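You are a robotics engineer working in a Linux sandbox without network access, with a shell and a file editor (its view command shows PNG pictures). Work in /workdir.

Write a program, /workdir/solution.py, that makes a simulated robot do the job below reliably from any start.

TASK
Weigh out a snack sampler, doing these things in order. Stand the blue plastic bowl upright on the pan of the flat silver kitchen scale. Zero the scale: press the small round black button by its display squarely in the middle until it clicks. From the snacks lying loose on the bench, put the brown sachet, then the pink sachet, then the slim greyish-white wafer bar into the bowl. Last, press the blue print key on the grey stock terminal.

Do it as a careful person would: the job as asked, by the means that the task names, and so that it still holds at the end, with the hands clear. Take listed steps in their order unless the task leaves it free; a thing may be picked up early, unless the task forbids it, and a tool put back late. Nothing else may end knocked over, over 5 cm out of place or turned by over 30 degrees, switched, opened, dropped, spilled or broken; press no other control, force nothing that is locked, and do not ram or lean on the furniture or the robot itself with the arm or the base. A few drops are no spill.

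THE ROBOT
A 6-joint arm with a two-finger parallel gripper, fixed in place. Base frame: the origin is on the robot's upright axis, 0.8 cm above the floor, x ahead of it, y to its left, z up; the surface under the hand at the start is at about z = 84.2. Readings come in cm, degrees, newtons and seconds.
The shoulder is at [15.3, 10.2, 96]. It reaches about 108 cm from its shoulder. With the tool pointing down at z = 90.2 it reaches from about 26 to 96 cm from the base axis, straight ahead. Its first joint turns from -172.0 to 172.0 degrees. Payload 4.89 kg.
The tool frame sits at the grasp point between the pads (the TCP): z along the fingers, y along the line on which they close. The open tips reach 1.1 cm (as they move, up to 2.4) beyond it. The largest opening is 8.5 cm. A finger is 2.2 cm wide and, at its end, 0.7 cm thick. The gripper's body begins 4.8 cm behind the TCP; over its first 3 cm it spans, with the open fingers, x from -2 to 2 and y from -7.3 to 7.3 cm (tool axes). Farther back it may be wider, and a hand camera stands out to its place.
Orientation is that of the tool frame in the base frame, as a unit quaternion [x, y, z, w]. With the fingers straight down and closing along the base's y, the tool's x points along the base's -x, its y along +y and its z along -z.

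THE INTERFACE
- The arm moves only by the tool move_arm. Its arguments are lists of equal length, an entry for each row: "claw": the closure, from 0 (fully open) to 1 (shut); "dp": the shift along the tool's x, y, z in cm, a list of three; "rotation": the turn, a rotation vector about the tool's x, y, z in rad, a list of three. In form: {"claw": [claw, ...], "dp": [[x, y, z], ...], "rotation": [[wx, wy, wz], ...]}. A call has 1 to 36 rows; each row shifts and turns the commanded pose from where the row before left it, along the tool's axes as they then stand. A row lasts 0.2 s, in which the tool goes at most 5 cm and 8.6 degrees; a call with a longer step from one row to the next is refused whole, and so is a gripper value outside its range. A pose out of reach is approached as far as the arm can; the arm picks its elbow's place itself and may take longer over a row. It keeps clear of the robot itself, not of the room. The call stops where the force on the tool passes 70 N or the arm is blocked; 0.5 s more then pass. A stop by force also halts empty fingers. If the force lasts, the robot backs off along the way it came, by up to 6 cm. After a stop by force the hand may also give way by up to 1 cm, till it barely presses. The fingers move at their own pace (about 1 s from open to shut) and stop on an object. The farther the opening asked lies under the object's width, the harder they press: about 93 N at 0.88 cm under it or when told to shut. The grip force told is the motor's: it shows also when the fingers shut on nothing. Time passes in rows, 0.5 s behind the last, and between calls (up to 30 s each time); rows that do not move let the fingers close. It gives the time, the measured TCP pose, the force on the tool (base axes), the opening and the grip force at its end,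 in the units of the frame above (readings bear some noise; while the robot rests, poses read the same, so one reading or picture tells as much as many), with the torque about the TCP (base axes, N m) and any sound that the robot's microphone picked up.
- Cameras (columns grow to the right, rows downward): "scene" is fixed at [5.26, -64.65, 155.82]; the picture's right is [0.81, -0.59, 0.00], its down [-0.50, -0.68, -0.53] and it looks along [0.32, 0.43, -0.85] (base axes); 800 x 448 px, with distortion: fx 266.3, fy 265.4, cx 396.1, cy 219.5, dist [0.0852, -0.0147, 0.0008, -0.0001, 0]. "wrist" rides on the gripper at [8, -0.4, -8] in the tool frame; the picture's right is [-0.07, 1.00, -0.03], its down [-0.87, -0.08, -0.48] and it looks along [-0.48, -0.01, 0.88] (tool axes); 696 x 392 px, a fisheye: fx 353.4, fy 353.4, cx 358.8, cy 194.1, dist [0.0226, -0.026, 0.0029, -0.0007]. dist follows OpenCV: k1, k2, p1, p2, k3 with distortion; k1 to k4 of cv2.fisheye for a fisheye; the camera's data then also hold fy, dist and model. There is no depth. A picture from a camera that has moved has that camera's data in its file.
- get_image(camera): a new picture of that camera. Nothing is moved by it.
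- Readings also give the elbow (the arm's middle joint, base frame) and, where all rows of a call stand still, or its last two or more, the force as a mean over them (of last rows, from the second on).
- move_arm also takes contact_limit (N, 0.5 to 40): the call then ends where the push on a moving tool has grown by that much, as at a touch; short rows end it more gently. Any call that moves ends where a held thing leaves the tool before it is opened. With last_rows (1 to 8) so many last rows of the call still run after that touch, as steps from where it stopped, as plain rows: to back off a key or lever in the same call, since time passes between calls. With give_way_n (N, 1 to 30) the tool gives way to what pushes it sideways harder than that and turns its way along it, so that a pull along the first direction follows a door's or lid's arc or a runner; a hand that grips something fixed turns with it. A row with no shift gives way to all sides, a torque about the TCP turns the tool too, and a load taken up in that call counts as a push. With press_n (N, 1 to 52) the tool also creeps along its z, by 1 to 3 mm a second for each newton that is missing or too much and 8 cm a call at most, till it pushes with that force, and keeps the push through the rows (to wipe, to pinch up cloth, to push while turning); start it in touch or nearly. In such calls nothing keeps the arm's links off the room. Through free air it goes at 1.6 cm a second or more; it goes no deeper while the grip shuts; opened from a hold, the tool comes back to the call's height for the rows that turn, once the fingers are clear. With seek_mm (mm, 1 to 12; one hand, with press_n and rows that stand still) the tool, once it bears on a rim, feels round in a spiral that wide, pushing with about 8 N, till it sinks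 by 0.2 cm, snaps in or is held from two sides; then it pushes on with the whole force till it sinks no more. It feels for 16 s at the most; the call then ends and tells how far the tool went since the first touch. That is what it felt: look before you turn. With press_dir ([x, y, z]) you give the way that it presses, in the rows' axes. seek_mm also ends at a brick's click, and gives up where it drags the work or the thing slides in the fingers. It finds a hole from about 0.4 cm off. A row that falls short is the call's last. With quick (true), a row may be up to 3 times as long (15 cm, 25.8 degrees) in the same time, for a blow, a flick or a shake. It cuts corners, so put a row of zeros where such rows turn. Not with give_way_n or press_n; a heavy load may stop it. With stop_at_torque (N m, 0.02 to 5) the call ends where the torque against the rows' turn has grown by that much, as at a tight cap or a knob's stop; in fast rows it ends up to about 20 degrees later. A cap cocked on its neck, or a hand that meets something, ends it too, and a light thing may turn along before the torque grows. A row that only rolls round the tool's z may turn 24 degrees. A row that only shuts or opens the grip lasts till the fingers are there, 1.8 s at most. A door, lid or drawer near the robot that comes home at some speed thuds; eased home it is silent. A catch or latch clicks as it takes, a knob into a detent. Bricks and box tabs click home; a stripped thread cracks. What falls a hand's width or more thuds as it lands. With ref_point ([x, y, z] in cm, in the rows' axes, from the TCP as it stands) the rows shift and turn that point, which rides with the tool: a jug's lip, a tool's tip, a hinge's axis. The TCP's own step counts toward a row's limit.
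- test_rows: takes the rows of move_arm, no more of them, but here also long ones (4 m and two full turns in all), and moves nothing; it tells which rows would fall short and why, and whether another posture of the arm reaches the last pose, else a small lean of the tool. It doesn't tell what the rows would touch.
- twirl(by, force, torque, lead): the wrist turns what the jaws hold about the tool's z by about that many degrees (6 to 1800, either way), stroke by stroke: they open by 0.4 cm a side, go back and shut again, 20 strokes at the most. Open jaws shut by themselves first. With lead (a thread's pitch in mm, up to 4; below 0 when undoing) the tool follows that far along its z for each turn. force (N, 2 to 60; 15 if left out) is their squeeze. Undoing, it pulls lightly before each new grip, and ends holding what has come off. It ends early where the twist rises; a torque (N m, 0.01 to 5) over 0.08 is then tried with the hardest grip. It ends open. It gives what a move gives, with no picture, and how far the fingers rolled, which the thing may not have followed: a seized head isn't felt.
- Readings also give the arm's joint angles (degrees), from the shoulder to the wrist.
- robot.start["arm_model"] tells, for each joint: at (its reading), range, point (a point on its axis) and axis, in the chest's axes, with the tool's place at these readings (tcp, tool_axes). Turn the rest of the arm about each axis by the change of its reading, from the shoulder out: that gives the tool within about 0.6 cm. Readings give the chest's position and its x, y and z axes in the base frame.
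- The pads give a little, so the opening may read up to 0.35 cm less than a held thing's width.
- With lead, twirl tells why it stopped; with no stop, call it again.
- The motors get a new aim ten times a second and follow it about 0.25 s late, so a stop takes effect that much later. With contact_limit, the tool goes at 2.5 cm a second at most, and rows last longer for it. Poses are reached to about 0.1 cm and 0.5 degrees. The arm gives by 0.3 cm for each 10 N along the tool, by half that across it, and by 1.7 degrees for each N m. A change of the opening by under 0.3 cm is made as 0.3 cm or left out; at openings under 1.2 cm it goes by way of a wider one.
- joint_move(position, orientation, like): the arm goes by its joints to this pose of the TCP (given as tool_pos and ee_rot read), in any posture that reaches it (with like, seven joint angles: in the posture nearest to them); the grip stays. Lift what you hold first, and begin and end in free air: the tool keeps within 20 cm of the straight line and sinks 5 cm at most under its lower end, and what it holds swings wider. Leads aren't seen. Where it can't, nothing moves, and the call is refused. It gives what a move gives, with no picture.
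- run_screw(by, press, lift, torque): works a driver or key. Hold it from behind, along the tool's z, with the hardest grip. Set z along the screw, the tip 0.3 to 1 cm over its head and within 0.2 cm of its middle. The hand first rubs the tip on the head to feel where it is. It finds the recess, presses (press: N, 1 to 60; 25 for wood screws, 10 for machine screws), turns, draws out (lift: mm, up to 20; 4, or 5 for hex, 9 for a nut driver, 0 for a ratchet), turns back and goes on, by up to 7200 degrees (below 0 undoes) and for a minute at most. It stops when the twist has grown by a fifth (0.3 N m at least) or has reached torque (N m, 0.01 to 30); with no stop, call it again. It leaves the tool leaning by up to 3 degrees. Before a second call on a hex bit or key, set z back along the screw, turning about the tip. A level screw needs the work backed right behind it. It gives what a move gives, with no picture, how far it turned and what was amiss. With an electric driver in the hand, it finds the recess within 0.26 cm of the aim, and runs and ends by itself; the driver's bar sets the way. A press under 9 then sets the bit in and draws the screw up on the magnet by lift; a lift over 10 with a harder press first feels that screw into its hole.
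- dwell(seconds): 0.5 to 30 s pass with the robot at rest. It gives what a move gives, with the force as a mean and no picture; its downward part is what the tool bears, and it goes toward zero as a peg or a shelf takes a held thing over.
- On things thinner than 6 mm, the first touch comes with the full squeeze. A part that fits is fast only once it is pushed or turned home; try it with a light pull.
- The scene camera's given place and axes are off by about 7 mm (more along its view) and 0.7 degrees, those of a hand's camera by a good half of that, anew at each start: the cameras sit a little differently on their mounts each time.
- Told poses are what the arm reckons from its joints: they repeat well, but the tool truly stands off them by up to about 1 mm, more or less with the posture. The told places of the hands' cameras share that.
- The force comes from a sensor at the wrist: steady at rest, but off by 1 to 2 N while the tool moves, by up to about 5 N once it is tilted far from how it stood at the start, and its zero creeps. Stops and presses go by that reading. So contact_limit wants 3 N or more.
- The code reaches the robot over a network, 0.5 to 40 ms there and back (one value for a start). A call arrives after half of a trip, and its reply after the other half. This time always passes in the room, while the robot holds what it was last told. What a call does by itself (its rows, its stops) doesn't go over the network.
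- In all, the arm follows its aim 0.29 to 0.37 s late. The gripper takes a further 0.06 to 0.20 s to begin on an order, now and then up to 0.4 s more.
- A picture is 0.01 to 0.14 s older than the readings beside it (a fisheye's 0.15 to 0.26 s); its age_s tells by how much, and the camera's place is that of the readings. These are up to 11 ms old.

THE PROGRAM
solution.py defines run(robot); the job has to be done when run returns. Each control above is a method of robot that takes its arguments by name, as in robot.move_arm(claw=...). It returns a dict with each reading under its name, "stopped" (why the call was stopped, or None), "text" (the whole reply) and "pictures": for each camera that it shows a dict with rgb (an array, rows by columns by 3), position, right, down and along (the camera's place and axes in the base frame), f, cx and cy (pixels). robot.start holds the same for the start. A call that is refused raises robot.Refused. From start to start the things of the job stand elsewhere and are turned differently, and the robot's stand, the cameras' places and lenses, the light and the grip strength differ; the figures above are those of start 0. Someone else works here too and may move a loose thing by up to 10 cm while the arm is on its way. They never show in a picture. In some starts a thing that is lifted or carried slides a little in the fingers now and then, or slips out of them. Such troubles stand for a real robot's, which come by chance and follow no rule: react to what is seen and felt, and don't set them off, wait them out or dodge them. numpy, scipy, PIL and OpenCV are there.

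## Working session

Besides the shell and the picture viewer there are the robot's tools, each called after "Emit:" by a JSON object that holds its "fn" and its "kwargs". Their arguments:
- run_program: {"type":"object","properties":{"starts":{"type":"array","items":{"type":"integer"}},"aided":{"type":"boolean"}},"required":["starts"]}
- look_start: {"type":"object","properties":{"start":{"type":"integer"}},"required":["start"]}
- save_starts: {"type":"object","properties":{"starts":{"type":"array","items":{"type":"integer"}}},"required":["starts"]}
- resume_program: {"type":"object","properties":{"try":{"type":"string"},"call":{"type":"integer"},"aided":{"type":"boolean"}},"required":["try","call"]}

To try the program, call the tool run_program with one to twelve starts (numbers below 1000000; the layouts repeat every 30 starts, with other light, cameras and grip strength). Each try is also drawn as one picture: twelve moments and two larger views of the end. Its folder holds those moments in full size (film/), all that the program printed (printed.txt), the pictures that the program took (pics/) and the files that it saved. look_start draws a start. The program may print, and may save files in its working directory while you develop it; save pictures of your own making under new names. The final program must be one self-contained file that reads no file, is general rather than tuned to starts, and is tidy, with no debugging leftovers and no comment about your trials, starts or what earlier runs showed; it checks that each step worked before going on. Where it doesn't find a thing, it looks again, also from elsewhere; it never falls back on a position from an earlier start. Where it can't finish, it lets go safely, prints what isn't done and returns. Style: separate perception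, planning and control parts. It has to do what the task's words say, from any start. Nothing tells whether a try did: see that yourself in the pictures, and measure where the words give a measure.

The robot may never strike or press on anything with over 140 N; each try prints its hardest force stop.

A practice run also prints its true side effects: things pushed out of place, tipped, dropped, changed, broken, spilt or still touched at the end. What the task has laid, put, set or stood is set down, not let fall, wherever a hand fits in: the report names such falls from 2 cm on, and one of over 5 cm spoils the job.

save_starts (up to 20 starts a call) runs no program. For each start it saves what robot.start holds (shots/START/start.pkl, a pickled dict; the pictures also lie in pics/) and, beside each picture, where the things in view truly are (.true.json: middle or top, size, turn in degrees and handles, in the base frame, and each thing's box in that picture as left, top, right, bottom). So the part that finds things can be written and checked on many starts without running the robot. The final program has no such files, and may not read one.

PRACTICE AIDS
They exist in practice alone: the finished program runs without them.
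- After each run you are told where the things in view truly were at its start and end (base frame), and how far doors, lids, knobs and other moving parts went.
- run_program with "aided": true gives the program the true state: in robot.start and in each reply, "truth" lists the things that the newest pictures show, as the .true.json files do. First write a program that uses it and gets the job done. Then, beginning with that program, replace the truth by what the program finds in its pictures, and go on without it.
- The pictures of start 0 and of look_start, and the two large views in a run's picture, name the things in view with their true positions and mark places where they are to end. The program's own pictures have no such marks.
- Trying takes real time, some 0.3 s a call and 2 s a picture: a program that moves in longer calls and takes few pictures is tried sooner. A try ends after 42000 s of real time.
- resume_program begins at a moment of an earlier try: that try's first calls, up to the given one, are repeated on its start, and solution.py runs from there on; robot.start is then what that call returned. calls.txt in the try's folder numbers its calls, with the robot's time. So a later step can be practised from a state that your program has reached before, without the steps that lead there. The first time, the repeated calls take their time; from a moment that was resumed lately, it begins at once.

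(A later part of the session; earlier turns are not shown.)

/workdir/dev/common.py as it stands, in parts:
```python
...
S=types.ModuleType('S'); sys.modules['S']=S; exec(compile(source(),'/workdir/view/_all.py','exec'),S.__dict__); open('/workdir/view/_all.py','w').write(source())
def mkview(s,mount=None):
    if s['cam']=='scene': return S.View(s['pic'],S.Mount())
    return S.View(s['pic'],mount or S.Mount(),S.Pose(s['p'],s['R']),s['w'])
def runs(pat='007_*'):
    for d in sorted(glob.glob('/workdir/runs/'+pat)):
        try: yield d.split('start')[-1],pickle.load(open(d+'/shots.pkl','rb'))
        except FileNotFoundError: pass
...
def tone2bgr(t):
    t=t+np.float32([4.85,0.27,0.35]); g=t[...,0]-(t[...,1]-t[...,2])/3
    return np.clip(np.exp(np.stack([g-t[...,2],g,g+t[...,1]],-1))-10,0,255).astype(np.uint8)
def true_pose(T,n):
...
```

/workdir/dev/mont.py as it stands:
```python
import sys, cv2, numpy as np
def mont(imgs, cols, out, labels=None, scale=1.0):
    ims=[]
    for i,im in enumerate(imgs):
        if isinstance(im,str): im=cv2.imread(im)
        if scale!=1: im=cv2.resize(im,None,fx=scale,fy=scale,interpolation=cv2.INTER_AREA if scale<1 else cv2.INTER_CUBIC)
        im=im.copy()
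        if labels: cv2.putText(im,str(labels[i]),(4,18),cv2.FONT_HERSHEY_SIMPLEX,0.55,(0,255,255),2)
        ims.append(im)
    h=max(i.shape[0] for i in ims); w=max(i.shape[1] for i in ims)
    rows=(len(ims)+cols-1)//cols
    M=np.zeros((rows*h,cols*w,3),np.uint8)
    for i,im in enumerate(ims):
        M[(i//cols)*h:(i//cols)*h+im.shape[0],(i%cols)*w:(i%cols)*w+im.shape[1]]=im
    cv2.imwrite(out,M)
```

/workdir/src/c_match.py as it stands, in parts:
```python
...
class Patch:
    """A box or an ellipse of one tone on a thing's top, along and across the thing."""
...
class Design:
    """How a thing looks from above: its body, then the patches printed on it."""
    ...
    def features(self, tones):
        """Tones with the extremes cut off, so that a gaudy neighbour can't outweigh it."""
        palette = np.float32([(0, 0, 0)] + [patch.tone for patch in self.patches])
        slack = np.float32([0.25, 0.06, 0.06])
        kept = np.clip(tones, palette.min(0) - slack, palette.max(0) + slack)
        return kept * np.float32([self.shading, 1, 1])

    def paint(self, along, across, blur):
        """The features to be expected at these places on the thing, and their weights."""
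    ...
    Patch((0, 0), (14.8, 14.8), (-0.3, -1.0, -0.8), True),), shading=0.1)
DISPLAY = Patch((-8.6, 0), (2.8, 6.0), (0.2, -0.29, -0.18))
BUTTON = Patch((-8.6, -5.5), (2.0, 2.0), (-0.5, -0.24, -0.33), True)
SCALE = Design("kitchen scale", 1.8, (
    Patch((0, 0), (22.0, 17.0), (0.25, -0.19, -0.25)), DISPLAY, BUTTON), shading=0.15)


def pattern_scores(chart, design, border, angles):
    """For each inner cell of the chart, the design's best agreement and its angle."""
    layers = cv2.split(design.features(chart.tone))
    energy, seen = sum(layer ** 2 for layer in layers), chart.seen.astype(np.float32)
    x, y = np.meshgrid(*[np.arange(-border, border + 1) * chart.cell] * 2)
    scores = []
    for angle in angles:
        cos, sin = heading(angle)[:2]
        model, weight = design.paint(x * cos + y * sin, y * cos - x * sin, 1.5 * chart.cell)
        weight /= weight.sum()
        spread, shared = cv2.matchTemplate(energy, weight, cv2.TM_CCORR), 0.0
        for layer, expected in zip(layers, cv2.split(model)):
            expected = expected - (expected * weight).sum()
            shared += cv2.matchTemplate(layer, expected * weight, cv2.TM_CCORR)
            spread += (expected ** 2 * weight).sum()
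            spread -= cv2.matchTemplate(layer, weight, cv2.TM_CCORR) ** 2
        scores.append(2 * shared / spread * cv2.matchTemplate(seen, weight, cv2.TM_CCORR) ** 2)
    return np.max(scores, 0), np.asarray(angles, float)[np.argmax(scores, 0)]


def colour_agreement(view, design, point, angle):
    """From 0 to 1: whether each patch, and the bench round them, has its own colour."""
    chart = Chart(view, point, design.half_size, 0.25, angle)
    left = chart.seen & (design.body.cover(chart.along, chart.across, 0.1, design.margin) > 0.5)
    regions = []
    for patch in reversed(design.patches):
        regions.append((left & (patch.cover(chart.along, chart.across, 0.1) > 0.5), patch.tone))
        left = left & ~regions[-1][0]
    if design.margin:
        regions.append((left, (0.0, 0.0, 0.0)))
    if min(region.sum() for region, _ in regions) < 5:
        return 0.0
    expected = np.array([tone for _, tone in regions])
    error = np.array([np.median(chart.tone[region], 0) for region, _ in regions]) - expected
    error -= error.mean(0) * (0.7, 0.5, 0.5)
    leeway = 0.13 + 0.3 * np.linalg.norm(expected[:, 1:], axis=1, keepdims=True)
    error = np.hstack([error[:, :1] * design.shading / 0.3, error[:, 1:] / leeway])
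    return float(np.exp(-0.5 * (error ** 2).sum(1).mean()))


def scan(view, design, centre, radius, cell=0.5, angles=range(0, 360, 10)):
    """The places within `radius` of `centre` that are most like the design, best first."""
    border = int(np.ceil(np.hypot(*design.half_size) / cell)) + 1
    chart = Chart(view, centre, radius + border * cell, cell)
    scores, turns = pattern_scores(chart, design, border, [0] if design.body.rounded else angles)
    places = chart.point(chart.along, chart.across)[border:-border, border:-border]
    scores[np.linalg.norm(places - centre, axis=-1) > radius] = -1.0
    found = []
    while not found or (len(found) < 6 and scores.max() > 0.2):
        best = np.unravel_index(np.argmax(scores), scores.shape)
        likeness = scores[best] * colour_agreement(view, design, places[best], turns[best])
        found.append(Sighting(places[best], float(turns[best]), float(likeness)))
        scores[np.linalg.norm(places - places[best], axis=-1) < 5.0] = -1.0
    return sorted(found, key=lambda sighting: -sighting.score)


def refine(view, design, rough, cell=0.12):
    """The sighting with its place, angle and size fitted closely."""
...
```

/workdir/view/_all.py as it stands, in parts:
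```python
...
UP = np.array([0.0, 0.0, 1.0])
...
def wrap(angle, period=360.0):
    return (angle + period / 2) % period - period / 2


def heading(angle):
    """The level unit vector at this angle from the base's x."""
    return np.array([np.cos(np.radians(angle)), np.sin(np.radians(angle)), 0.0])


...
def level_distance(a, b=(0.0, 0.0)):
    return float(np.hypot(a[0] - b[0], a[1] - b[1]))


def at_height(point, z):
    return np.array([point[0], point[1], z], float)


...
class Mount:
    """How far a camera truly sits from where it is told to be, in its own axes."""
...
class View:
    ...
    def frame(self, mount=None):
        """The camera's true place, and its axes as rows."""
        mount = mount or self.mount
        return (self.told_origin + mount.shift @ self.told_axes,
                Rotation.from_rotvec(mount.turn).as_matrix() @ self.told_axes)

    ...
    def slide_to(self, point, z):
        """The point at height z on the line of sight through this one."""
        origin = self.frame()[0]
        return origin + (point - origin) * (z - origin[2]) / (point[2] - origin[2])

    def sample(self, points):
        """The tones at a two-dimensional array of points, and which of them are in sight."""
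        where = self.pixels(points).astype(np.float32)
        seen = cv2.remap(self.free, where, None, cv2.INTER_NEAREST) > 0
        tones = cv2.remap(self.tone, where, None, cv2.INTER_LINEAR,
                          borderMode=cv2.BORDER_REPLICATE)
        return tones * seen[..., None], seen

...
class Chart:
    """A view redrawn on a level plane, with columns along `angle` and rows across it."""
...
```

View /workdir/view/a.png

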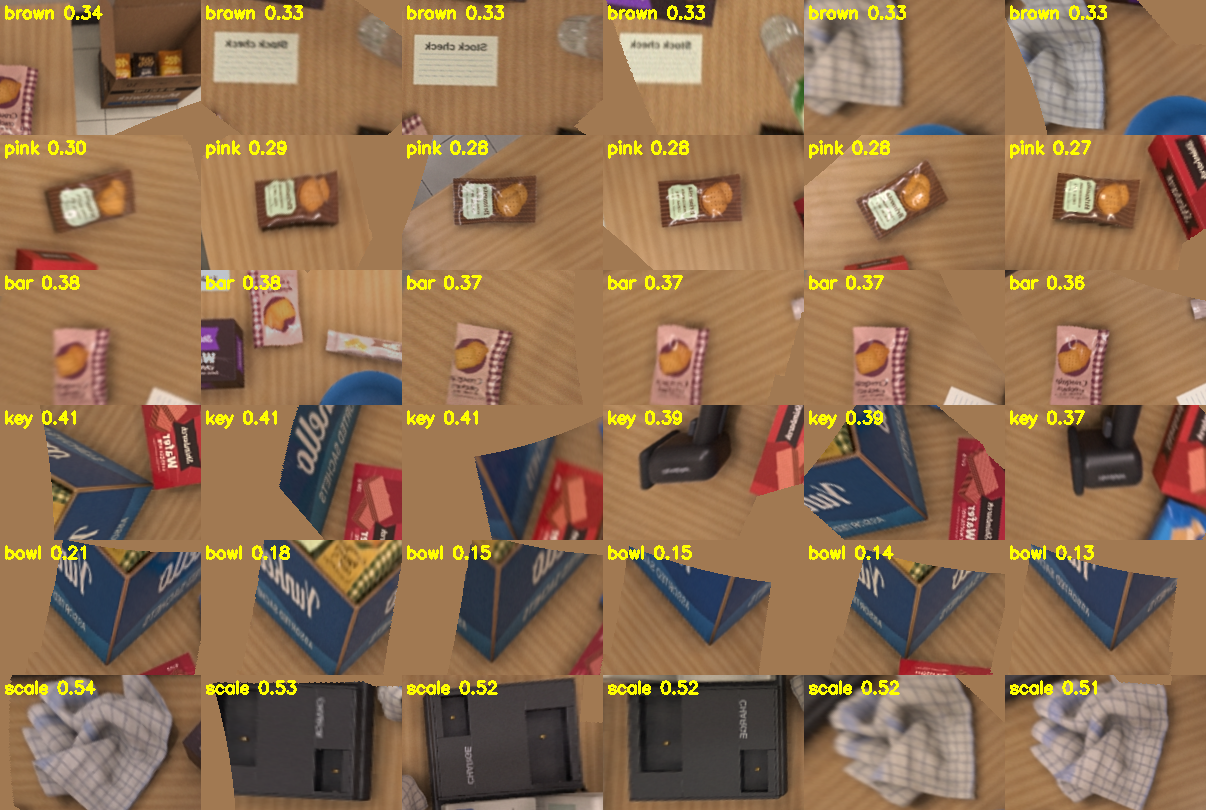

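```bash
cd /workdir; python3 - <<'E'
p='src/c_match.py'; s=open(p).read()
s=s.replace('''def colour_agreement(view, design, point, angle):
    """From 0 to 1: whether each patch, and the bench round them, has its own colour."""
    chart = Chart(view, point, design.half_size, 0.25, angle)
''','''def colour_agreement(chart, design):
    """From 0 to 1: whether each patch, and the bench round them, has its own colour."""
''')
s=s.replace('''def scan(view''','''def edge_agreement(chart, design):
    """From 0 to 1: the share of the design's edges that show in the chart."""
    def slopes(features):
        return np.concatenate(np.gradient(cv2.GaussianBlur(features, (0, 0), 1.5), axis=(0, 1)), -1)

    expected = slopes(design.paint(chart.along, chart.across, chart.cell)[0])
    strength = (expected ** 2).sum(-1)
    edges = (strength > 0.05 * strength.max()) & chart.seen
    shown = (slopes(design.features(chart.tone)) * expected).sum(-1)[edges] / strength[edges]
    return float(np.clip(shown / 0.4, 0, 1).mean()) if edges.any() else 0.0


def scan(view''')
s=s.replace('''        likeness = scores[best] * colour_agreement(view, design, places[best], turns[best])
''','''        aligned = Chart(view, places[best], design.half_size, 0.25, turns[best])
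        likeness = (np.sqrt(max(scores[best], 0.0)) * colour_agreement(aligned, design)
                    * edge_agreement(aligned, design))
''')
s=s.replace('''SCALE = Design(''','''TARE_BUTTON = Design("tare button", 1.9, (
    Patch((0, 0), (3.8, 3.8), (0.2, -0.19, -0.25), True),
    replace(BUTTON, middle=(0, 0)),
    Patch((0, 0), (1.0, 1.0), (-0.15, -0.22, -0.3), True)), margin=0.0, shading=0.4)
SCALE = Design(''')
open(p,'w').write(s)
E
cat > src/d_measure.py <<'E'
@dataclass(frozen=True)
class Ring:
    """A circle in space: the bowl's rim, or the button's outline."""
    centre: np.ndarray
    radius: float
    normal: np.ndarray

    @property
    def tilt(self):
        return float(np.degrees(np.arccos(min(self.normal[2], 1.0))))

    def outward(self, angle):
        """The unit vector in the ring's plane toward this compass angle."""
        direction = heading(angle) - self.normal * (heading(angle) @ self.normal)
        return direction / np.linalg.norm(direction)


def blueness(tones):
    return np.clip((-tones[..., 1] - tones[..., 2] - 0.6) / 0.7, 0, 1)


def darkness(tones):
    return -np.exp(tones[..., 0])


def ring_edge(view, ring, span, quality):
    """The points within `span` of the ring where `quality` falls off outward."""
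    radii = ring.radius + np.linspace(-span, span, 81)
    spokes = np.array([ring.outward(angle) for angle in range(0, 360, 4)])
    tones, seen = view.sample(ring.centre + spokes[:, None] * radii[:, None])
    values = gaussian_filter1d(quality(tones), 2.5, axis=1)
    fall = (values[:, :-8] - values[:, 8:]) * (seen[:, :-8] & seen[:, 8:])
    best = np.argmax(fall, 1)
    good = (fall.max(1) > 0.08) & seen[np.arange(len(best)), np.minimum(best + 12, 80)]
    return (ring.centre + spokes * radii[best + 4, None])[good]


def fit_ring(views, ring, spans, quality):
    """The ring fitted to its edge in the views, and the share of its round that fits.

    One view gives its place in its own plane; more views give its height and tilt too."""
    share, unknowns = 0.0, 3 if len(views) == 1 else 6
    for span in spans:
        edges = [(view.frame()[0], ring_edge(view, ring, span, quality)) for view in views]
        if min(len(points) for _, points in edges) < 20:
            return ring, 0.0

        def changed(values, start=ring):
            x, y, growth, z, tilt_x, tilt_y = np.append(values, np.zeros(3))[:6]
            normal = start.normal + (tilt_x, tilt_y, 0.0)
            return Ring(start.centre + (x, y, z), start.radius + growth,
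                        normal / np.linalg.norm(normal))

        def misfit(values, edges=edges):
            trial, errors = changed(values), []
            for origin, points in edges:
                rays = points - origin
                rays *= ((trial.centre - origin) @ trial.normal / (rays @ trial.normal))[:, None]
                errors.append(np.linalg.norm(origin + rays - trial.centre, axis=1) - trial.radius)
            return np.concatenate(errors)

        tolerance = 0.06 + 0.025 * ring.radius
        fit = least_squares(misfit, np.zeros(unknowns), loss="soft_l1", f_scale=tolerance / 3)
        ring, share = changed(fit.x), np.sum(np.abs(fit.fun) < tolerance) / (90 * len(views))
    return ring, float(share)


def find_button(view, near, radius):
    """The middle of the tare button within `radius` of a point at its height, or None."""
    for rough in scan(view, TARE_BUTTON, near, radius, cell=0.15):
        if rough.score > 0.4:
            start = Ring(rough.point, BUTTON.size[0] / 2, UP)
            ring, share = fit_ring([view], start, (0.45, 0.35), darkness)
            if share > 0.65 and abs(ring.radius / start.radius - 1) < 0.25:
                return ring.centre
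    return None


def calibrate(sightings):
    """The wrist camera's mount from one point sighted in views from several sides.

    Returns the mount, the point, and by how many pixels the worst sighting misses."""
    pixels = [view.pixels(point) for view, point in sightings]

    def misfit(values):
        mount = Mount(values[3:6], values[6:])
        errors = [view.pixels(values[:3], mount) - pixel
                  for (view, _), pixel in zip(sightings, pixels)]
        return np.concatenate(errors + [mount.shift / 0.6, mount.turn / 0.015])

    fit = least_squares(misfit, np.append(sightings[0][1], np.zeros(6)), x_scale="jac")
    return Mount(fit.x[3:6], fit.x[6:]), fit.x[:3], float(np.abs(fit.fun[:-6]).max())


def surface_height(first, second, centre, heights):
    """The height at which the wood and the low things on it line up in two views."""
    def agreement(z):
        details, shared = [], True
        for view in (first, second):
            point = first.slide_to(centre, z)
            span = first.frame()[0][2] - z
            chart = Chart(view, point, 0.8 * span, span / 130)
            fine = chart.tone - cv2.GaussianBlur(chart.tone, (0, 0), 4)
            details.append(np.tanh(cv2.GaussianBlur(fine, (0, 0), 0.8) / 0.03))
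            wood = (np.linalg.norm(chart.tone[..., 1:], axis=-1) < 0.12).astype(np.uint8)
            shared &= cv2.erode(chart.seen.astype(np.uint8), np.ones((15, 15))) > 0
            shared &= cv2.dilate(wood, np.ones((5, 5))) > 0
        a, b = (detail[shared] for detail in details)
        return 2 * (a * b).sum() / ((a * a).sum() + (b * b).sum() + 300.0)

    scores = [agreement(z) for z in heights]
    return float(heights[int(np.argmax(scores))]), float(max(scores))


E
cat > dev/t_cal.py <<'E'
from common import *
import time
D=dict(brown=(S.BROWN_SACHET,'cocoa'),pink=(S.PINK_SACHET,'sugar'),bar=(S.WAFER_BAR,'cocon'),key=(S.PRINT_KEY,'print'))
for i,sh in runs():
    T=sh[-1]['truth']; b=np.array(T['kitchen scale tare button']['handles'][0]); z0=T['kitchen scale pan']['top'][2]-1.8
    m=S.Mount(); V=[mkview(s,m) for s in sh if s['tag']=='cal' or 'pan' in s['tag']]
    sg=[(v,S.find_button(v,b+[.5,-.5,0.3],3)) for v in V]; n=sum(p is None for _,p in sg); sg=[x for x in sg if x[1] is not None]
    m2,p,res=S.calibrate(sg); m.shift,m.turn=m2.shift,m2.turn
    t0=time.time(); h=S.surface_height(mkview(sh[1]),mkview(sh[2]),S.at_height(sh[1]['p'],85),np.arange(65,100,0.5)); dt=time.time()-t0
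    print(i,'miss',n,'shift',m.shift,'turn',np.degrees(m.turn),'btn err',p-b,'res %.2f'%res,'h %.1f %.2f'%(h[0]-z0,h[1]))
    o=[]
    for n,(d,tag) in D.items():
        s=[s for s in sh if s['tag'].startswith('close '+tag)][0]; c,a=true_pose(s['truth'],n); v=mkview(s,m)
        g=S.refine(v,d,S.scan(v,d,S.at_height(c,z0+d.height),3)[0]); e=g.point-c
        o.append(f"{n} {e@S.heading(a):+.2f} {e@S.heading(a+90):+.2f} {S.wrap(g.angle-a):+.0f} z{g.zoom:.2f}")
    c,_=true_pose(T,'bowl'); r,sc=S.fit_ring([mkview(s,m) for s in sh[2:4]],S.Ring(c+[.5,.5,0],7.4,S.UP),(2.5,1,0.6),S.blueness)
    print('    ',' | '.join(o),'| bowl',r.centre-c,'%.2f %.1f %.2f'%(r.radius,r.tilt,sc))
print(dt)
E
cd dev; python3 t_match2.py; python3 t_cal.py
```

```text
bar clos [0.55 0.59 0.62 0.63 0.63 0.65 0.66 0.67 0.68 0.74 0.78 0.81]
bar false [0.27 0.27 0.27 0.28 0.28 0.29 0.3  0.31 0.31 0.32 0.33 0.35]
bar high [0.59 0.62 0.63 0.63 0.64 0.67 0.68 0.7  0.73 0.75 0.76 0.78]
bowl clos [0.57 0.63 0.76 0.77 0.79 0.81 0.82 0.83 0.83 0.84 0.85 0.88]
bowl false [0.04 0.04 0.04 0.04 0.05 0.05 0.05 0.06 0.06 0.09 0.09 0.12]
bowl high [0.6  0.7  0.76 0.76 0.78 0.78 0.79 0.8  0.82 0.82 0.83 0.89]
brown clos [0.62 0.65 0.66 0.67 0.68 0.68 0.69 0.7  0.73 0.76 0.76 0.79]
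brown false [0.17 0.17 0.17 0.18 0.18 0.18 0.18 0.19 0.19 0.2  0.21 0.23]
brown high [0.68 0.69 0.7  0.71 0.71 0.71 0.73 0.75 0.76 0.77 0.78 0.78]
key clos [0.53 0.61 0.61 0.62 0.62 0.63 0.64 0.67 0.68 0.7  0.7  0.72]
key false [0.2  0.2  0.21 0.21 0.21 0.22 0.23 0.23 0.23 0.24 0.25 0.3 ]
key high [0.63 0.64 0.66 0.68 0.7  0.7  0.74 0.74 0.74 0.74 0.76 0.76]
pink clos [0.59 0.61 0.67 0.68 0.68 0.68 0.7  0.71 0.71 0.71 0.73 0.8 ]
pink false [0.19 0.2  0.2  0.2  0.2  0.2  0.21 0.21 0.21 0.21 0.22 0.25]
pink high [0.67 0.69 0.7  0.72 0.73 0.75 0.75 0.75 0.76 0.76 0.77 0.79]
scale false [0.3  0.3  0.32 0.32 0.32 0.33 0.33 0.34 0.37 0.4  0.41 0.48]
scale high [0.41 0.46 0.46 0.52 0.67 0.68 0.73 0.74 0.74 0.75 0.81 0.83]
44.667762994766235
60 miss 7 shift [0. 0. 0.] turn [0. 0. 0.] btn err [ 0.11 -0.12  0.3 ] res 0.00 h 0.3 0.49
     brown +0.40 -0.07 -0 z1.04 | pink -0.26 +0.19 -0 z0.99 | bar +0.11 -0.07 +1 z1.03 | key -0.11 +0.03 +3 z1.01 | bowl [0.18 0.02 0.07] 7.42 2.2 1.00Traceback (most recent call last):
  File "/workdir/dev/t_cal.py", line 8, in <module>
    m2,p,res=S.calibrate(sg); m.shift,m.turn=m2.shift,m2.turn
             ~~~~~~~~~~~^^^^
  File "/workdir/view/_all.py", line 461, in calibrate
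    fit = least_squares(misfit, np.append(sightings[0][1], np.zeros(6)), x_scale="jac")
                                          ~~~~~~~~~^^^
IndexError: list index out of range
```

```bash
cd /workdir/dev; python3 - <<'E'
from common import *
ims=[];st=[]
for i,sh in list(runs())[:6]:
    T=sh[-1]['truth']; b=np.array(T['kitchen scale tare button']['handles'][0]); c,a=true_pose(T,'scale')
    o=[]
    for s in [s for s in sh if s['tag']=='cal' or 'pan' in s['tag']]:
        v=mkview(s); g=S.scan(v,S.TARE_BUTTON,b,3,cell=.15)[0]
        r,sc=S.fit_ring([v],S.Ring(g.point,1.0,S.UP),(.45,.35),S.darkness)
        o.append('%.2f/%.1f/%.2f/%.2f'%(g.score,S.level_distance(g.point,b),r.radius,sc))
        ch=S.Chart(v,b+3*S.heading(a+90),(6,2.5),0.07,a-90); ims.append(tone2bgr(ch.tone)[::-1])
        st.append(S.Chart(v,r.centre,2,0.1,a).tone)
    print(i,*o)
mont(ims,8,'../view/a.png')
m=np.median(st,0); print(m[20,20::2])
E
```

```text
60 0.38/0.2/0.89/1.00 0.37/0.3/0.89/1.00 0.35/0.1/0.94/1.00 0.40/0.3/0.91/1.00 0.38/0.2/0.92/1.00 0.38/0.2/0.92/1.00 0.38/0.1/0.92/1.00 0.35/0.3/0.89/1.00
61 0.39/0.5/0.89/1.00 0.35/0.7/0.87/1.00 0.35/0.3/0.91/1.00 0.39/0.3/0.89/1.00 0.36/0.3/0.90/1.00 0.38/0.5/0.88/1.00 0.38/0.4/0.89/1.00 0.36/0.5/0.86/1.00
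62 0.23/0.5/0.86/0.86 0.34/0.1/0.86/1.00 0.36/0.2/0.89/1.00 0.35/0.2/0.87/1.00 0.37/0.3/0.87/1.00 0.36/0.0/0.87/1.00 0.35/0.1/0.88/1.00 0.36/0.1/0.85/1.00
63 0.39/0.3/0.91/1.00 0.39/0.3/0.90/1.00 0.35/0.1/0.93/0.97 0.38/0.1/0.91/1.00 0.36/0.1/0.92/1.00 0.37/0.2/0.91/1.00 0.38/0.2/0.92/1.00 0.38/0.1/0.90/1.00
65 0.35/0.3/0.89/1.00 0.35/0.4/0.90/1.00 0.36/0.4/0.94/1.00 0.39/0.2/0.92/1.00 0.36/0.2/0.92/1.00 0.37/0.1/0.93/1.00 0.33/0.1/0.93/1.00 0.32/0.1/0.91/1.00
66 0.38/0.0/0.88/1.00 0.38/0.8/0.87/1.00 0.39/0.9/0.89/0.98 0.41/0.8/0.88/1.00 0.40/0.8/0.89/1.00 0.41/0.6/0.88/1.00 0.39/0.7/0.88/1.00 0.36/0.8/0.87/1.00
[[ 0.47 -0.19 -0.3 ]
 [ 0.43 -0.19 -0.3 ]
 [ 0.5  -0.19 -0.3 ]
 [-0.31 -0.18 -0.3 ]
 [-0.73 -0.17 -0.28]
 [ 0.11 -0.17 -0.27]
 [ 0.18 -0.17 -0.27]
 [ 0.2  -0.17 -0.27]
 [ 0.21 -0.17 -0.27]
 [ 0.22 -0.17 -0.27]
 [ 0.22 -0.17 -0.27]]
```

View /workdir/view/a.png

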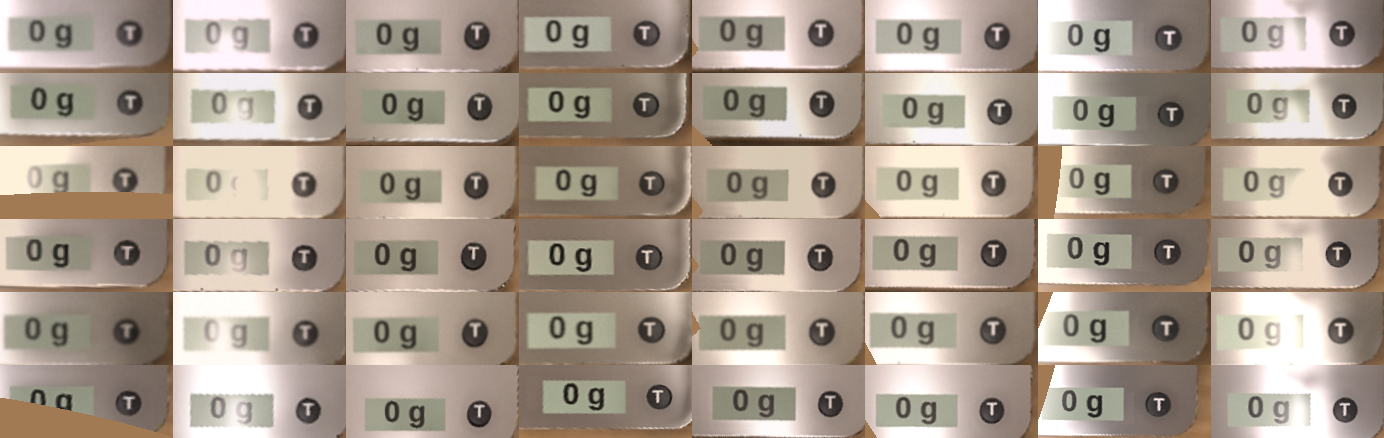

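```bash
cd /workdir; python3 - <<'E'
p='src/c_match.py'; s=open(p).read()
a=s.index('DISPLAY = '); b=s.index('def pattern_scores')
s=s[:a]+'''SCALE = Design("kitchen scale", 1.8, (
    Patch((0, 0), (22.0, 17.0), (0.25, -0.19, -0.27)),), shading=0.25)
TARE_BUTTON = Design("tare button", 1.95, (
    Patch((0, 0), (3.6, 3.6), (0.25, -0.19, -0.27), True),
    Patch((0, 0), (1.8, 1.8), (-0.7, -0.19, -0.27), True),
    Patch((0, 0), (0.8, 0.8), (-0.05, -0.19, -0.27), True)), margin=0.0, shading=0.4)

BUTTON_RADIUS = 0.9
BUTTON_ON_SCALE = (-8.6, -5.5)      # along and across, from the middle of the scale
DISPLAY_ON_SCALE = (-8.6, 0.0)
PAN_ON_SCALE = (1.8, 0.0)
LIKELY, SURE = 0.3, 0.45            # scores worth a closer look, and scores to act on


'''+s[b:]
open(p,'w').write(s)
p='src/d_measure.py'; s=open(p).read()
s=s.replace("BUTTON.size[0] / 2","BUTTON_RADIUS").replace("rough.score > 0.4","rough.score > LIKELY")
open(p,'w').write(s)
E
cd dev; python3 t_match2.py | grep scale; python3 t_cal.py
```

```text
scale false [0.32 0.32 0.32 0.33 0.33 0.33 0.34 0.36 0.38 0.39 0.39 0.61]
scale high [0.5  0.56 0.58 0.58 0.68 0.69 0.74 0.74 0.75 0.75 0.81 0.81]
60 miss 0 shift [-0.02 -0.3  -0.27] turn [ 0.31 -0.41  0.31] btn err [ 0.05 -0.02 -0.18] res 1.05 h 0.3 0.49
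     brown +0.20 +0.05 +0 z1.06 | pink -0.06 +0.08 +0 z1.00 | bar -0.08 +0.04 +1 z1.04 | key -0.07 +0.34 +3 z1.03 | bowl [0.02 0.23 0.09] 7.47 2.5 1.00
61 miss 0 shift [ 0.13 -0.3  -0.87] turn [ 0.3  -0.55  0.31] btn err [-0.02  0.01 -0.14] res 1.64 h -0.3 0.43
     brown +0.14 -0.08 +0 z1.05 | pink +0.24 -0.06 +0 z1.00 | bar -0.57 -0.00 +0 z1.12 | key -0.02 +0.09 +5 z1.03 | bowl [ 0.23 -0.01 -0.81] 7.70 1.2 1.00
62 miss 1 shift [-0.16  0.12 -0.01] turn [ 0.03 -0.31 -0.21] btn err [-0.06 -0.06 -0.07] res 0.75 h 0.5 0.57
     brown -0.02 -0.03 -1 z0.97 | pink +0.20 -0.06 -0 z0.96 | bar +0.01 -0.05 +1 z0.96 | key -0.20 +0.08 -1 z0.98 | bowl [ 0.34 -0.13 -0.8 ] 7.46 0.8 0.97
63 miss 0 shift [-0.43 -0.25 -0.55] turn [ 0.59 -0.64 -0.12] btn err [-0.01 -0.06 -0.16] res 2.23 h 0.2 0.78
     brown +0.04 -0.23 -3 z1.03 | pink +0.27 -0.24 +0 z1.03 | bar -0.06 +0.07 +0 z1.04 | key -0.25 +0.12 +1 z1.05 | bowl [-0.08 -0.2  -0.26] 7.60 1.0 1.00
65 miss 0 shift [-0.19 -0.12 -0.57] turn [ 0.76 -0.54  0.31] btn err [-0.08 -0.   -0.2 ] res 2.66 h 1.0 0.65
     brown +0.11 +0.14 +1 z1.06 | pink -0.42 +0.09 +0 z1.06 | bar +0.05 +0.12 -0 z1.06 | key -0.20 +0.14 +1 z1.07 | bowl [-0.26 -0.05  0.79] 7.45 1.4 1.00
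66 miss 0 shift [ 0.36  0.43 -1.03] turn [ 0.45 -0.15  0.36] btn err [-0.01 -0.09 -0.17] res 1.37 h -0.9 0.80
     brown +0.24 +0.08 -0 z1.05 | pink +0.13 +0.00 -0 z1.03 | bar +0.07 +0.03 +1 z1.04 | key -0.21 +0.11 -2 z1.05 | bowl [-0.28  0.05  0.75] 7.36 0.5 1.00
67 miss 0 shift [-0.02  0.16 -0.17] turn [0.09 0.07 0.13] btn err [ 0.01 -0.06 -0.15] res 0.39 h 1.0 0.64
     brown +0.30 +0.04 -1 z1.03 | pink +0.01 +0.06 +0 z0.97 | bar +0.00 +0.01 +1 z1.01 | key -0.12 +0.21 -1 z1.00 | bowl [ 0.11 -0.03 -0.29] 7.44 0.4 1.00
68 miss 1 shift [-0.55 -0.    0.29] turn [ 0.8  -0.72 -0.49] btn err [-0.01 -0.07 -0.1 ] res 1.07 h 1.5 0.66
     brown +0.21 -0.02 -0 z1.02 | pink -0.13 +0.02 +0 z0.98 | bar +0.03 -0.14 -0 z1.01 | key -0.23 +0.07 -1 z1.02 | bowl [ 0.2  -0.05 -0.67] 7.57 1.4 1.00
69 miss 0 shift [ 0.07 -0.14 -0.27] turn [ 0.24 -0.51  0.22] btn err [-0.01  0.07 -0.12] res 1.68 h -1.4 0.53
     brown +0.09 +0.02 +1 z1.00 | pink -0.10 -0.06 -0 z0.98 | bar +0.09 -0.03 +1 z1.00 | key +0.00 -0.04 +1 z1.02 | bowl [ 0.24 -0.26 -0.88] 7.65 2.0 1.00
70 miss 1 shift [ 0.06 -0.25 -0.05] turn [ 0.06 -0.18 -0.07] btn err [ 0.03  0.02 -0.17] res 1.90 h 0.1 0.52
     brown +0.12 -0.03 -1 z1.02 | pink +0.13 +0.12 -0 z1.01 | bar -0.02 +0.02 -1 z1.04 | key -0.08 +0.20 -3 z1.04 | bowl [-0.   -0.21 -0.54] 7.65 3.4 0.93
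71 miss 0 shift [-0.1   0.12 -1.43] turn [ 0.03 -0.65  0.35] btn err [ 0.03  0.1  -0.26] res 2.78 h -1.6 0.60
     brown +0.22 -0.09 -1 z0.99 | pink -0.07 -0.07 +1 z0.98 | bar -0.02 +0.07 -0 z1.01 | key -0.14 +0.30 -0 z1.00 | bowl [-0.14  0.12 -0.27] 7.45 2.3 1.00
72 miss 0 shift [-0.07 -0.19  0.1 ] turn [ 0.11  0.03 -0.36] btn err [-0.03  0.03 -0.18] res 0.99 h 1.6 0.65
     brown +0.09 -0.04 -0 z1.01 | pink -0.06 +0.06 -1 z1.00 | bar +0.09 -0.05 +0 z1.01 | key -0.09 +0.42 -1 z1.02 | bowl [-0.21  0.08  0.2 ] 7.40 0.9 1.00
0.9675812721252441
```

```bash
cd /workdir && ls . src dev runs && cat src/a_head.py src/b_view.py
```

```text
.:
dev
pics
runs
shots
solution.py
src
start0
view

dev:
common.py
e1.py
e2.py
e3.py
e4.py
e5.py
lib0.py
mont.py
t_cal.py
t_match.py
t_match2.py

runs:
003_start39
004_start0
005_start4
006_start4
007_start60
007_start61
007_start62
007_start63
007_start65
007_start66
007_start67
007_start68
007_start69
007_start70
007_start71
007_start72
008_start3

src:
a_head.py
b_view.py
c_match.py
d_measure.py
"""Weigh out a snack sampler: bowl on the scale, tare, three snacks into the bowl, print.

The file has four parts: perception (pictures to places), planning (places to tool
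poses), control (tool poses to calls of the robot) and the job, which runs the steps
and checks each of them. Lengths are in cm, angles in degrees, forces in newtons.
"""
from dataclasses import dataclass, replace

import cv2
import numpy as np
from scipy.ndimage import gaussian_filter1d
from scipy.optimize import least_squares
from scipy.spatial.transform import Rotation

UP = np.array([0.0, 0.0, 1.0])
FULL_OPENING = 8.5


def wrap(angle, period=360.0):
    return (angle + period / 2) % period - period / 2


def heading(angle):
    """The level unit vector at this angle from the base's x."""
    return np.array([np.cos(np.radians(angle)), np.sin(np.radians(angle)), 0.0])


def bearing(vector):
    return float(np.degrees(np.arctan2(vector[1], vector[0])))


def level_distance(a, b=(0.0, 0.0)):
    return float(np.hypot(a[0] - b[0], a[1] - b[1]))


def at_height(point, z):
    return np.array([point[0], point[1], z], float)


def turn_about(axis, angle):
    return Rotation.from_rotvec(np.radians(angle) * np.asarray(axis, float)).as_matrix()


def tip_reach(opening):
    """How far the fingertips stand beyond the TCP: they swing forward as they shut."""
    return float(np.sqrt(5.715 ** 2 - (opening / 2 - 0.49) ** 2) - 3.27)


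@dataclass(frozen=True)
class Pose:
    """A pose of the tool: the TCP, and the tool's axes as columns."""
    point: np.ndarray
    axes: np.ndarray

    def moved(self, shift):
        return Pose(self.point + shift, self.axes)

    def backed(self, distance):
        """The pose drawn back along the fingers."""
        return self.moved(-distance * self.axes[:, 2])

    def to_base(self, local):
        return self.point + np.asarray(local, float) @ self.axes.T

    def to_tool(self, point):
        return (np.asarray(point, float) - self.point) @ self.axes


# ======================================================================================
# Perception
# ======================================================================================

class Mount:
    """How far a camera truly sits from where it is told to be, in its own axes."""

    def __init__(self, shift=(0.0, 0.0, 0.0), turn=(0.0, 0.0, 0.0)):
        self.shift, self.turn = np.array(shift), np.array(turn)


class View:
    """A picture with its camera's geometry; from the wrist, also the tool's pose."""

    def __init__(self, picture, mount, tool=None, opening=FULL_OPENING):
        self.mount, self.tool = mount, tool
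        self.told_origin = np.array(picture["position"], float)
        self.told_axes = np.array([picture[k] for k in ("right", "down", "along")], float)
        self.focal = np.array([picture["f"], picture.get("fy", picture["f"])])
        self.middle = np.array([picture["cx"], picture["cy"]])
        self.fisheye = picture.get("model") == "fisheye"
        self.dist = np.append(np.asarray(picture.get("dist", ()), float), np.zeros(5))[:5]
        self.free = self._free_pixels(picture["rgb"].shape[:2], opening)
        self.tone = self._tones(picture["rgb"])

    def frame(self, mount=None):
        """The camera's true place, and its axes as rows."""
        mount = mount or self.mount
        return (self.told_origin + mount.shift @ self.told_axes,
                Rotation.from_rotvec(mount.turn).as_matrix() @ self.told_axes)

    def pixels(self, points, mount=None):
        """Where points show; far outside the picture for those that the lens can't see."""
        origin, axes = self.frame(mount)
        local = (np.asarray(points, float) - origin) @ axes.T
        depth = np.maximum(local[..., 2], 1e-3)
        x, y = local[..., 0] / depth, local[..., 1] / depth
        radius = np.maximum(np.hypot(x, y), 1e-9)
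        if self.fisheye:
            angle = np.arctan(radius)
            gain = angle * np.polyval([*self.dist[3::-1], 1.0], angle ** 2) / radius
            u, v = x * gain, y * gain
        else:
            k1, k2, p1, p2, k3 = self.dist
            gain = np.polyval([k3, k2, k1, 1.0], np.minimum(radius, 1.8) ** 2)
            u = x * gain + 2 * p1 * x * y + p2 * (radius ** 2 + 2 * x * x)
            v = y * gain + 2 * p2 * x * y + p1 * (radius ** 2 + 2 * y * y)
        found = np.stack([u, v], -1) * self.focal + self.middle
        return np.where(radius[..., None] < 8.0, found, -1e4)

    def slide_to(self, point, z):
        """The point at height z on the line of sight through this one."""
        origin = self.frame()[0]
        return origin + (point - origin) * (z - origin[2]) / (point[2] - origin[2])

    def sample(self, points):
        """The tones at a two-dimensional array of points, and which of them are in sight."""
        where = self.pixels(points).astype(np.float32)
        seen = cv2.remap(self.free, where, None, cv2.INTER_NEAREST) > 0
        tones = cv2.remap(self.tone, where, None, cv2.INTER_LINEAR,
                          borderMode=cv2.BORDER_REPLICATE)
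        return tones * seen[..., None], seen

    def _free_pixels(self, shape, opening):
        """The pixels that neither the fingers nor the rim of the lens hide."""
        if self.tool is None:
            return np.ones(shape, np.uint8)
        free = np.zeros(shape, np.uint8)
        cv2.circle(free, tuple(int(v) for v in self.middle), int(0.95 * self.focal[0]), 1, -1)
        gap, tip = opening / 2, tip_reach(opening)
        for side in (-1, 1):
            pad = ((-1.5, 1.5), (gap - 0.4, gap + 1.7), (tip - 4.0, tip + 0.4))
            links = ((-2.3, 2.3), (gap - 2.0, gap + 4.2), (tip - 7.0, tip - 3.2))
            for xs, ys, zs in (pad, links):
                corners = [(x, side * y, z) for x in xs for y in ys for z in zs]
                outline = self.pixels(self.tool.to_base(corners)).astype(np.int32)
                cv2.fillConvexPoly(free, cv2.convexHull(outline), 0)
        return free

    def _tones(self, rgb):
        """Log brightness, red over green and green over blue, against the bench's wood.

        Measured so, a thing's colour hardly depends on the light or on the camera."""
        red, green, blue = np.moveaxis(np.log(np.asarray(rgb, np.float32) + 10.0), -1, 0)
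        tones = np.stack([(red + green + blue) / 3, red - green, green - blue], -1)
        warm = tones[(self.free > 0) & (tones[..., 0] > 3.9) & (tones[..., 1] > 0.05)
                     & (tones[..., 1] < 0.6) & (tones[..., 2] > 0.18)]
        if len(warm) < 1000:
            return tones - np.float32([np.median(tones[..., 0]), 0.27, 0.35])
        wood = np.median(warm, 0)
        for _ in range(3):
            apart = np.linalg.norm(warm[:, 1:] - wood[1:], axis=1)
            wood = np.median(warm[apart <= np.median(apart)], 0)
        return tones - wood


class Chart:
    """A view redrawn on a level plane, with columns along `angle` and rows across it."""

    def __init__(self, view, centre, half_size, cell, angle=0.0):
        self.centre, self.cell, self.angle = np.asarray(centre, float), cell, angle
        self.half = np.round(np.broadcast_to(half_size, 2) / cell).astype(int)
        self.along, self.across = np.meshgrid(*(np.arange(-n, n + 1) * cell for n in self.half))
        self.tone, self.seen = view.sample(self.point(self.along, self.across))

    def point(self, along, across):
        return (self.centre + np.multiply.outer(along, heading(self.angle))
                + np.multiply.outer(across, heading(self.angle + 90)))

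    def cell_point(self, column, row):
        return self.point((column - self.half[0]) * self.cell, (row - self.half[1]) * self.cell)
```

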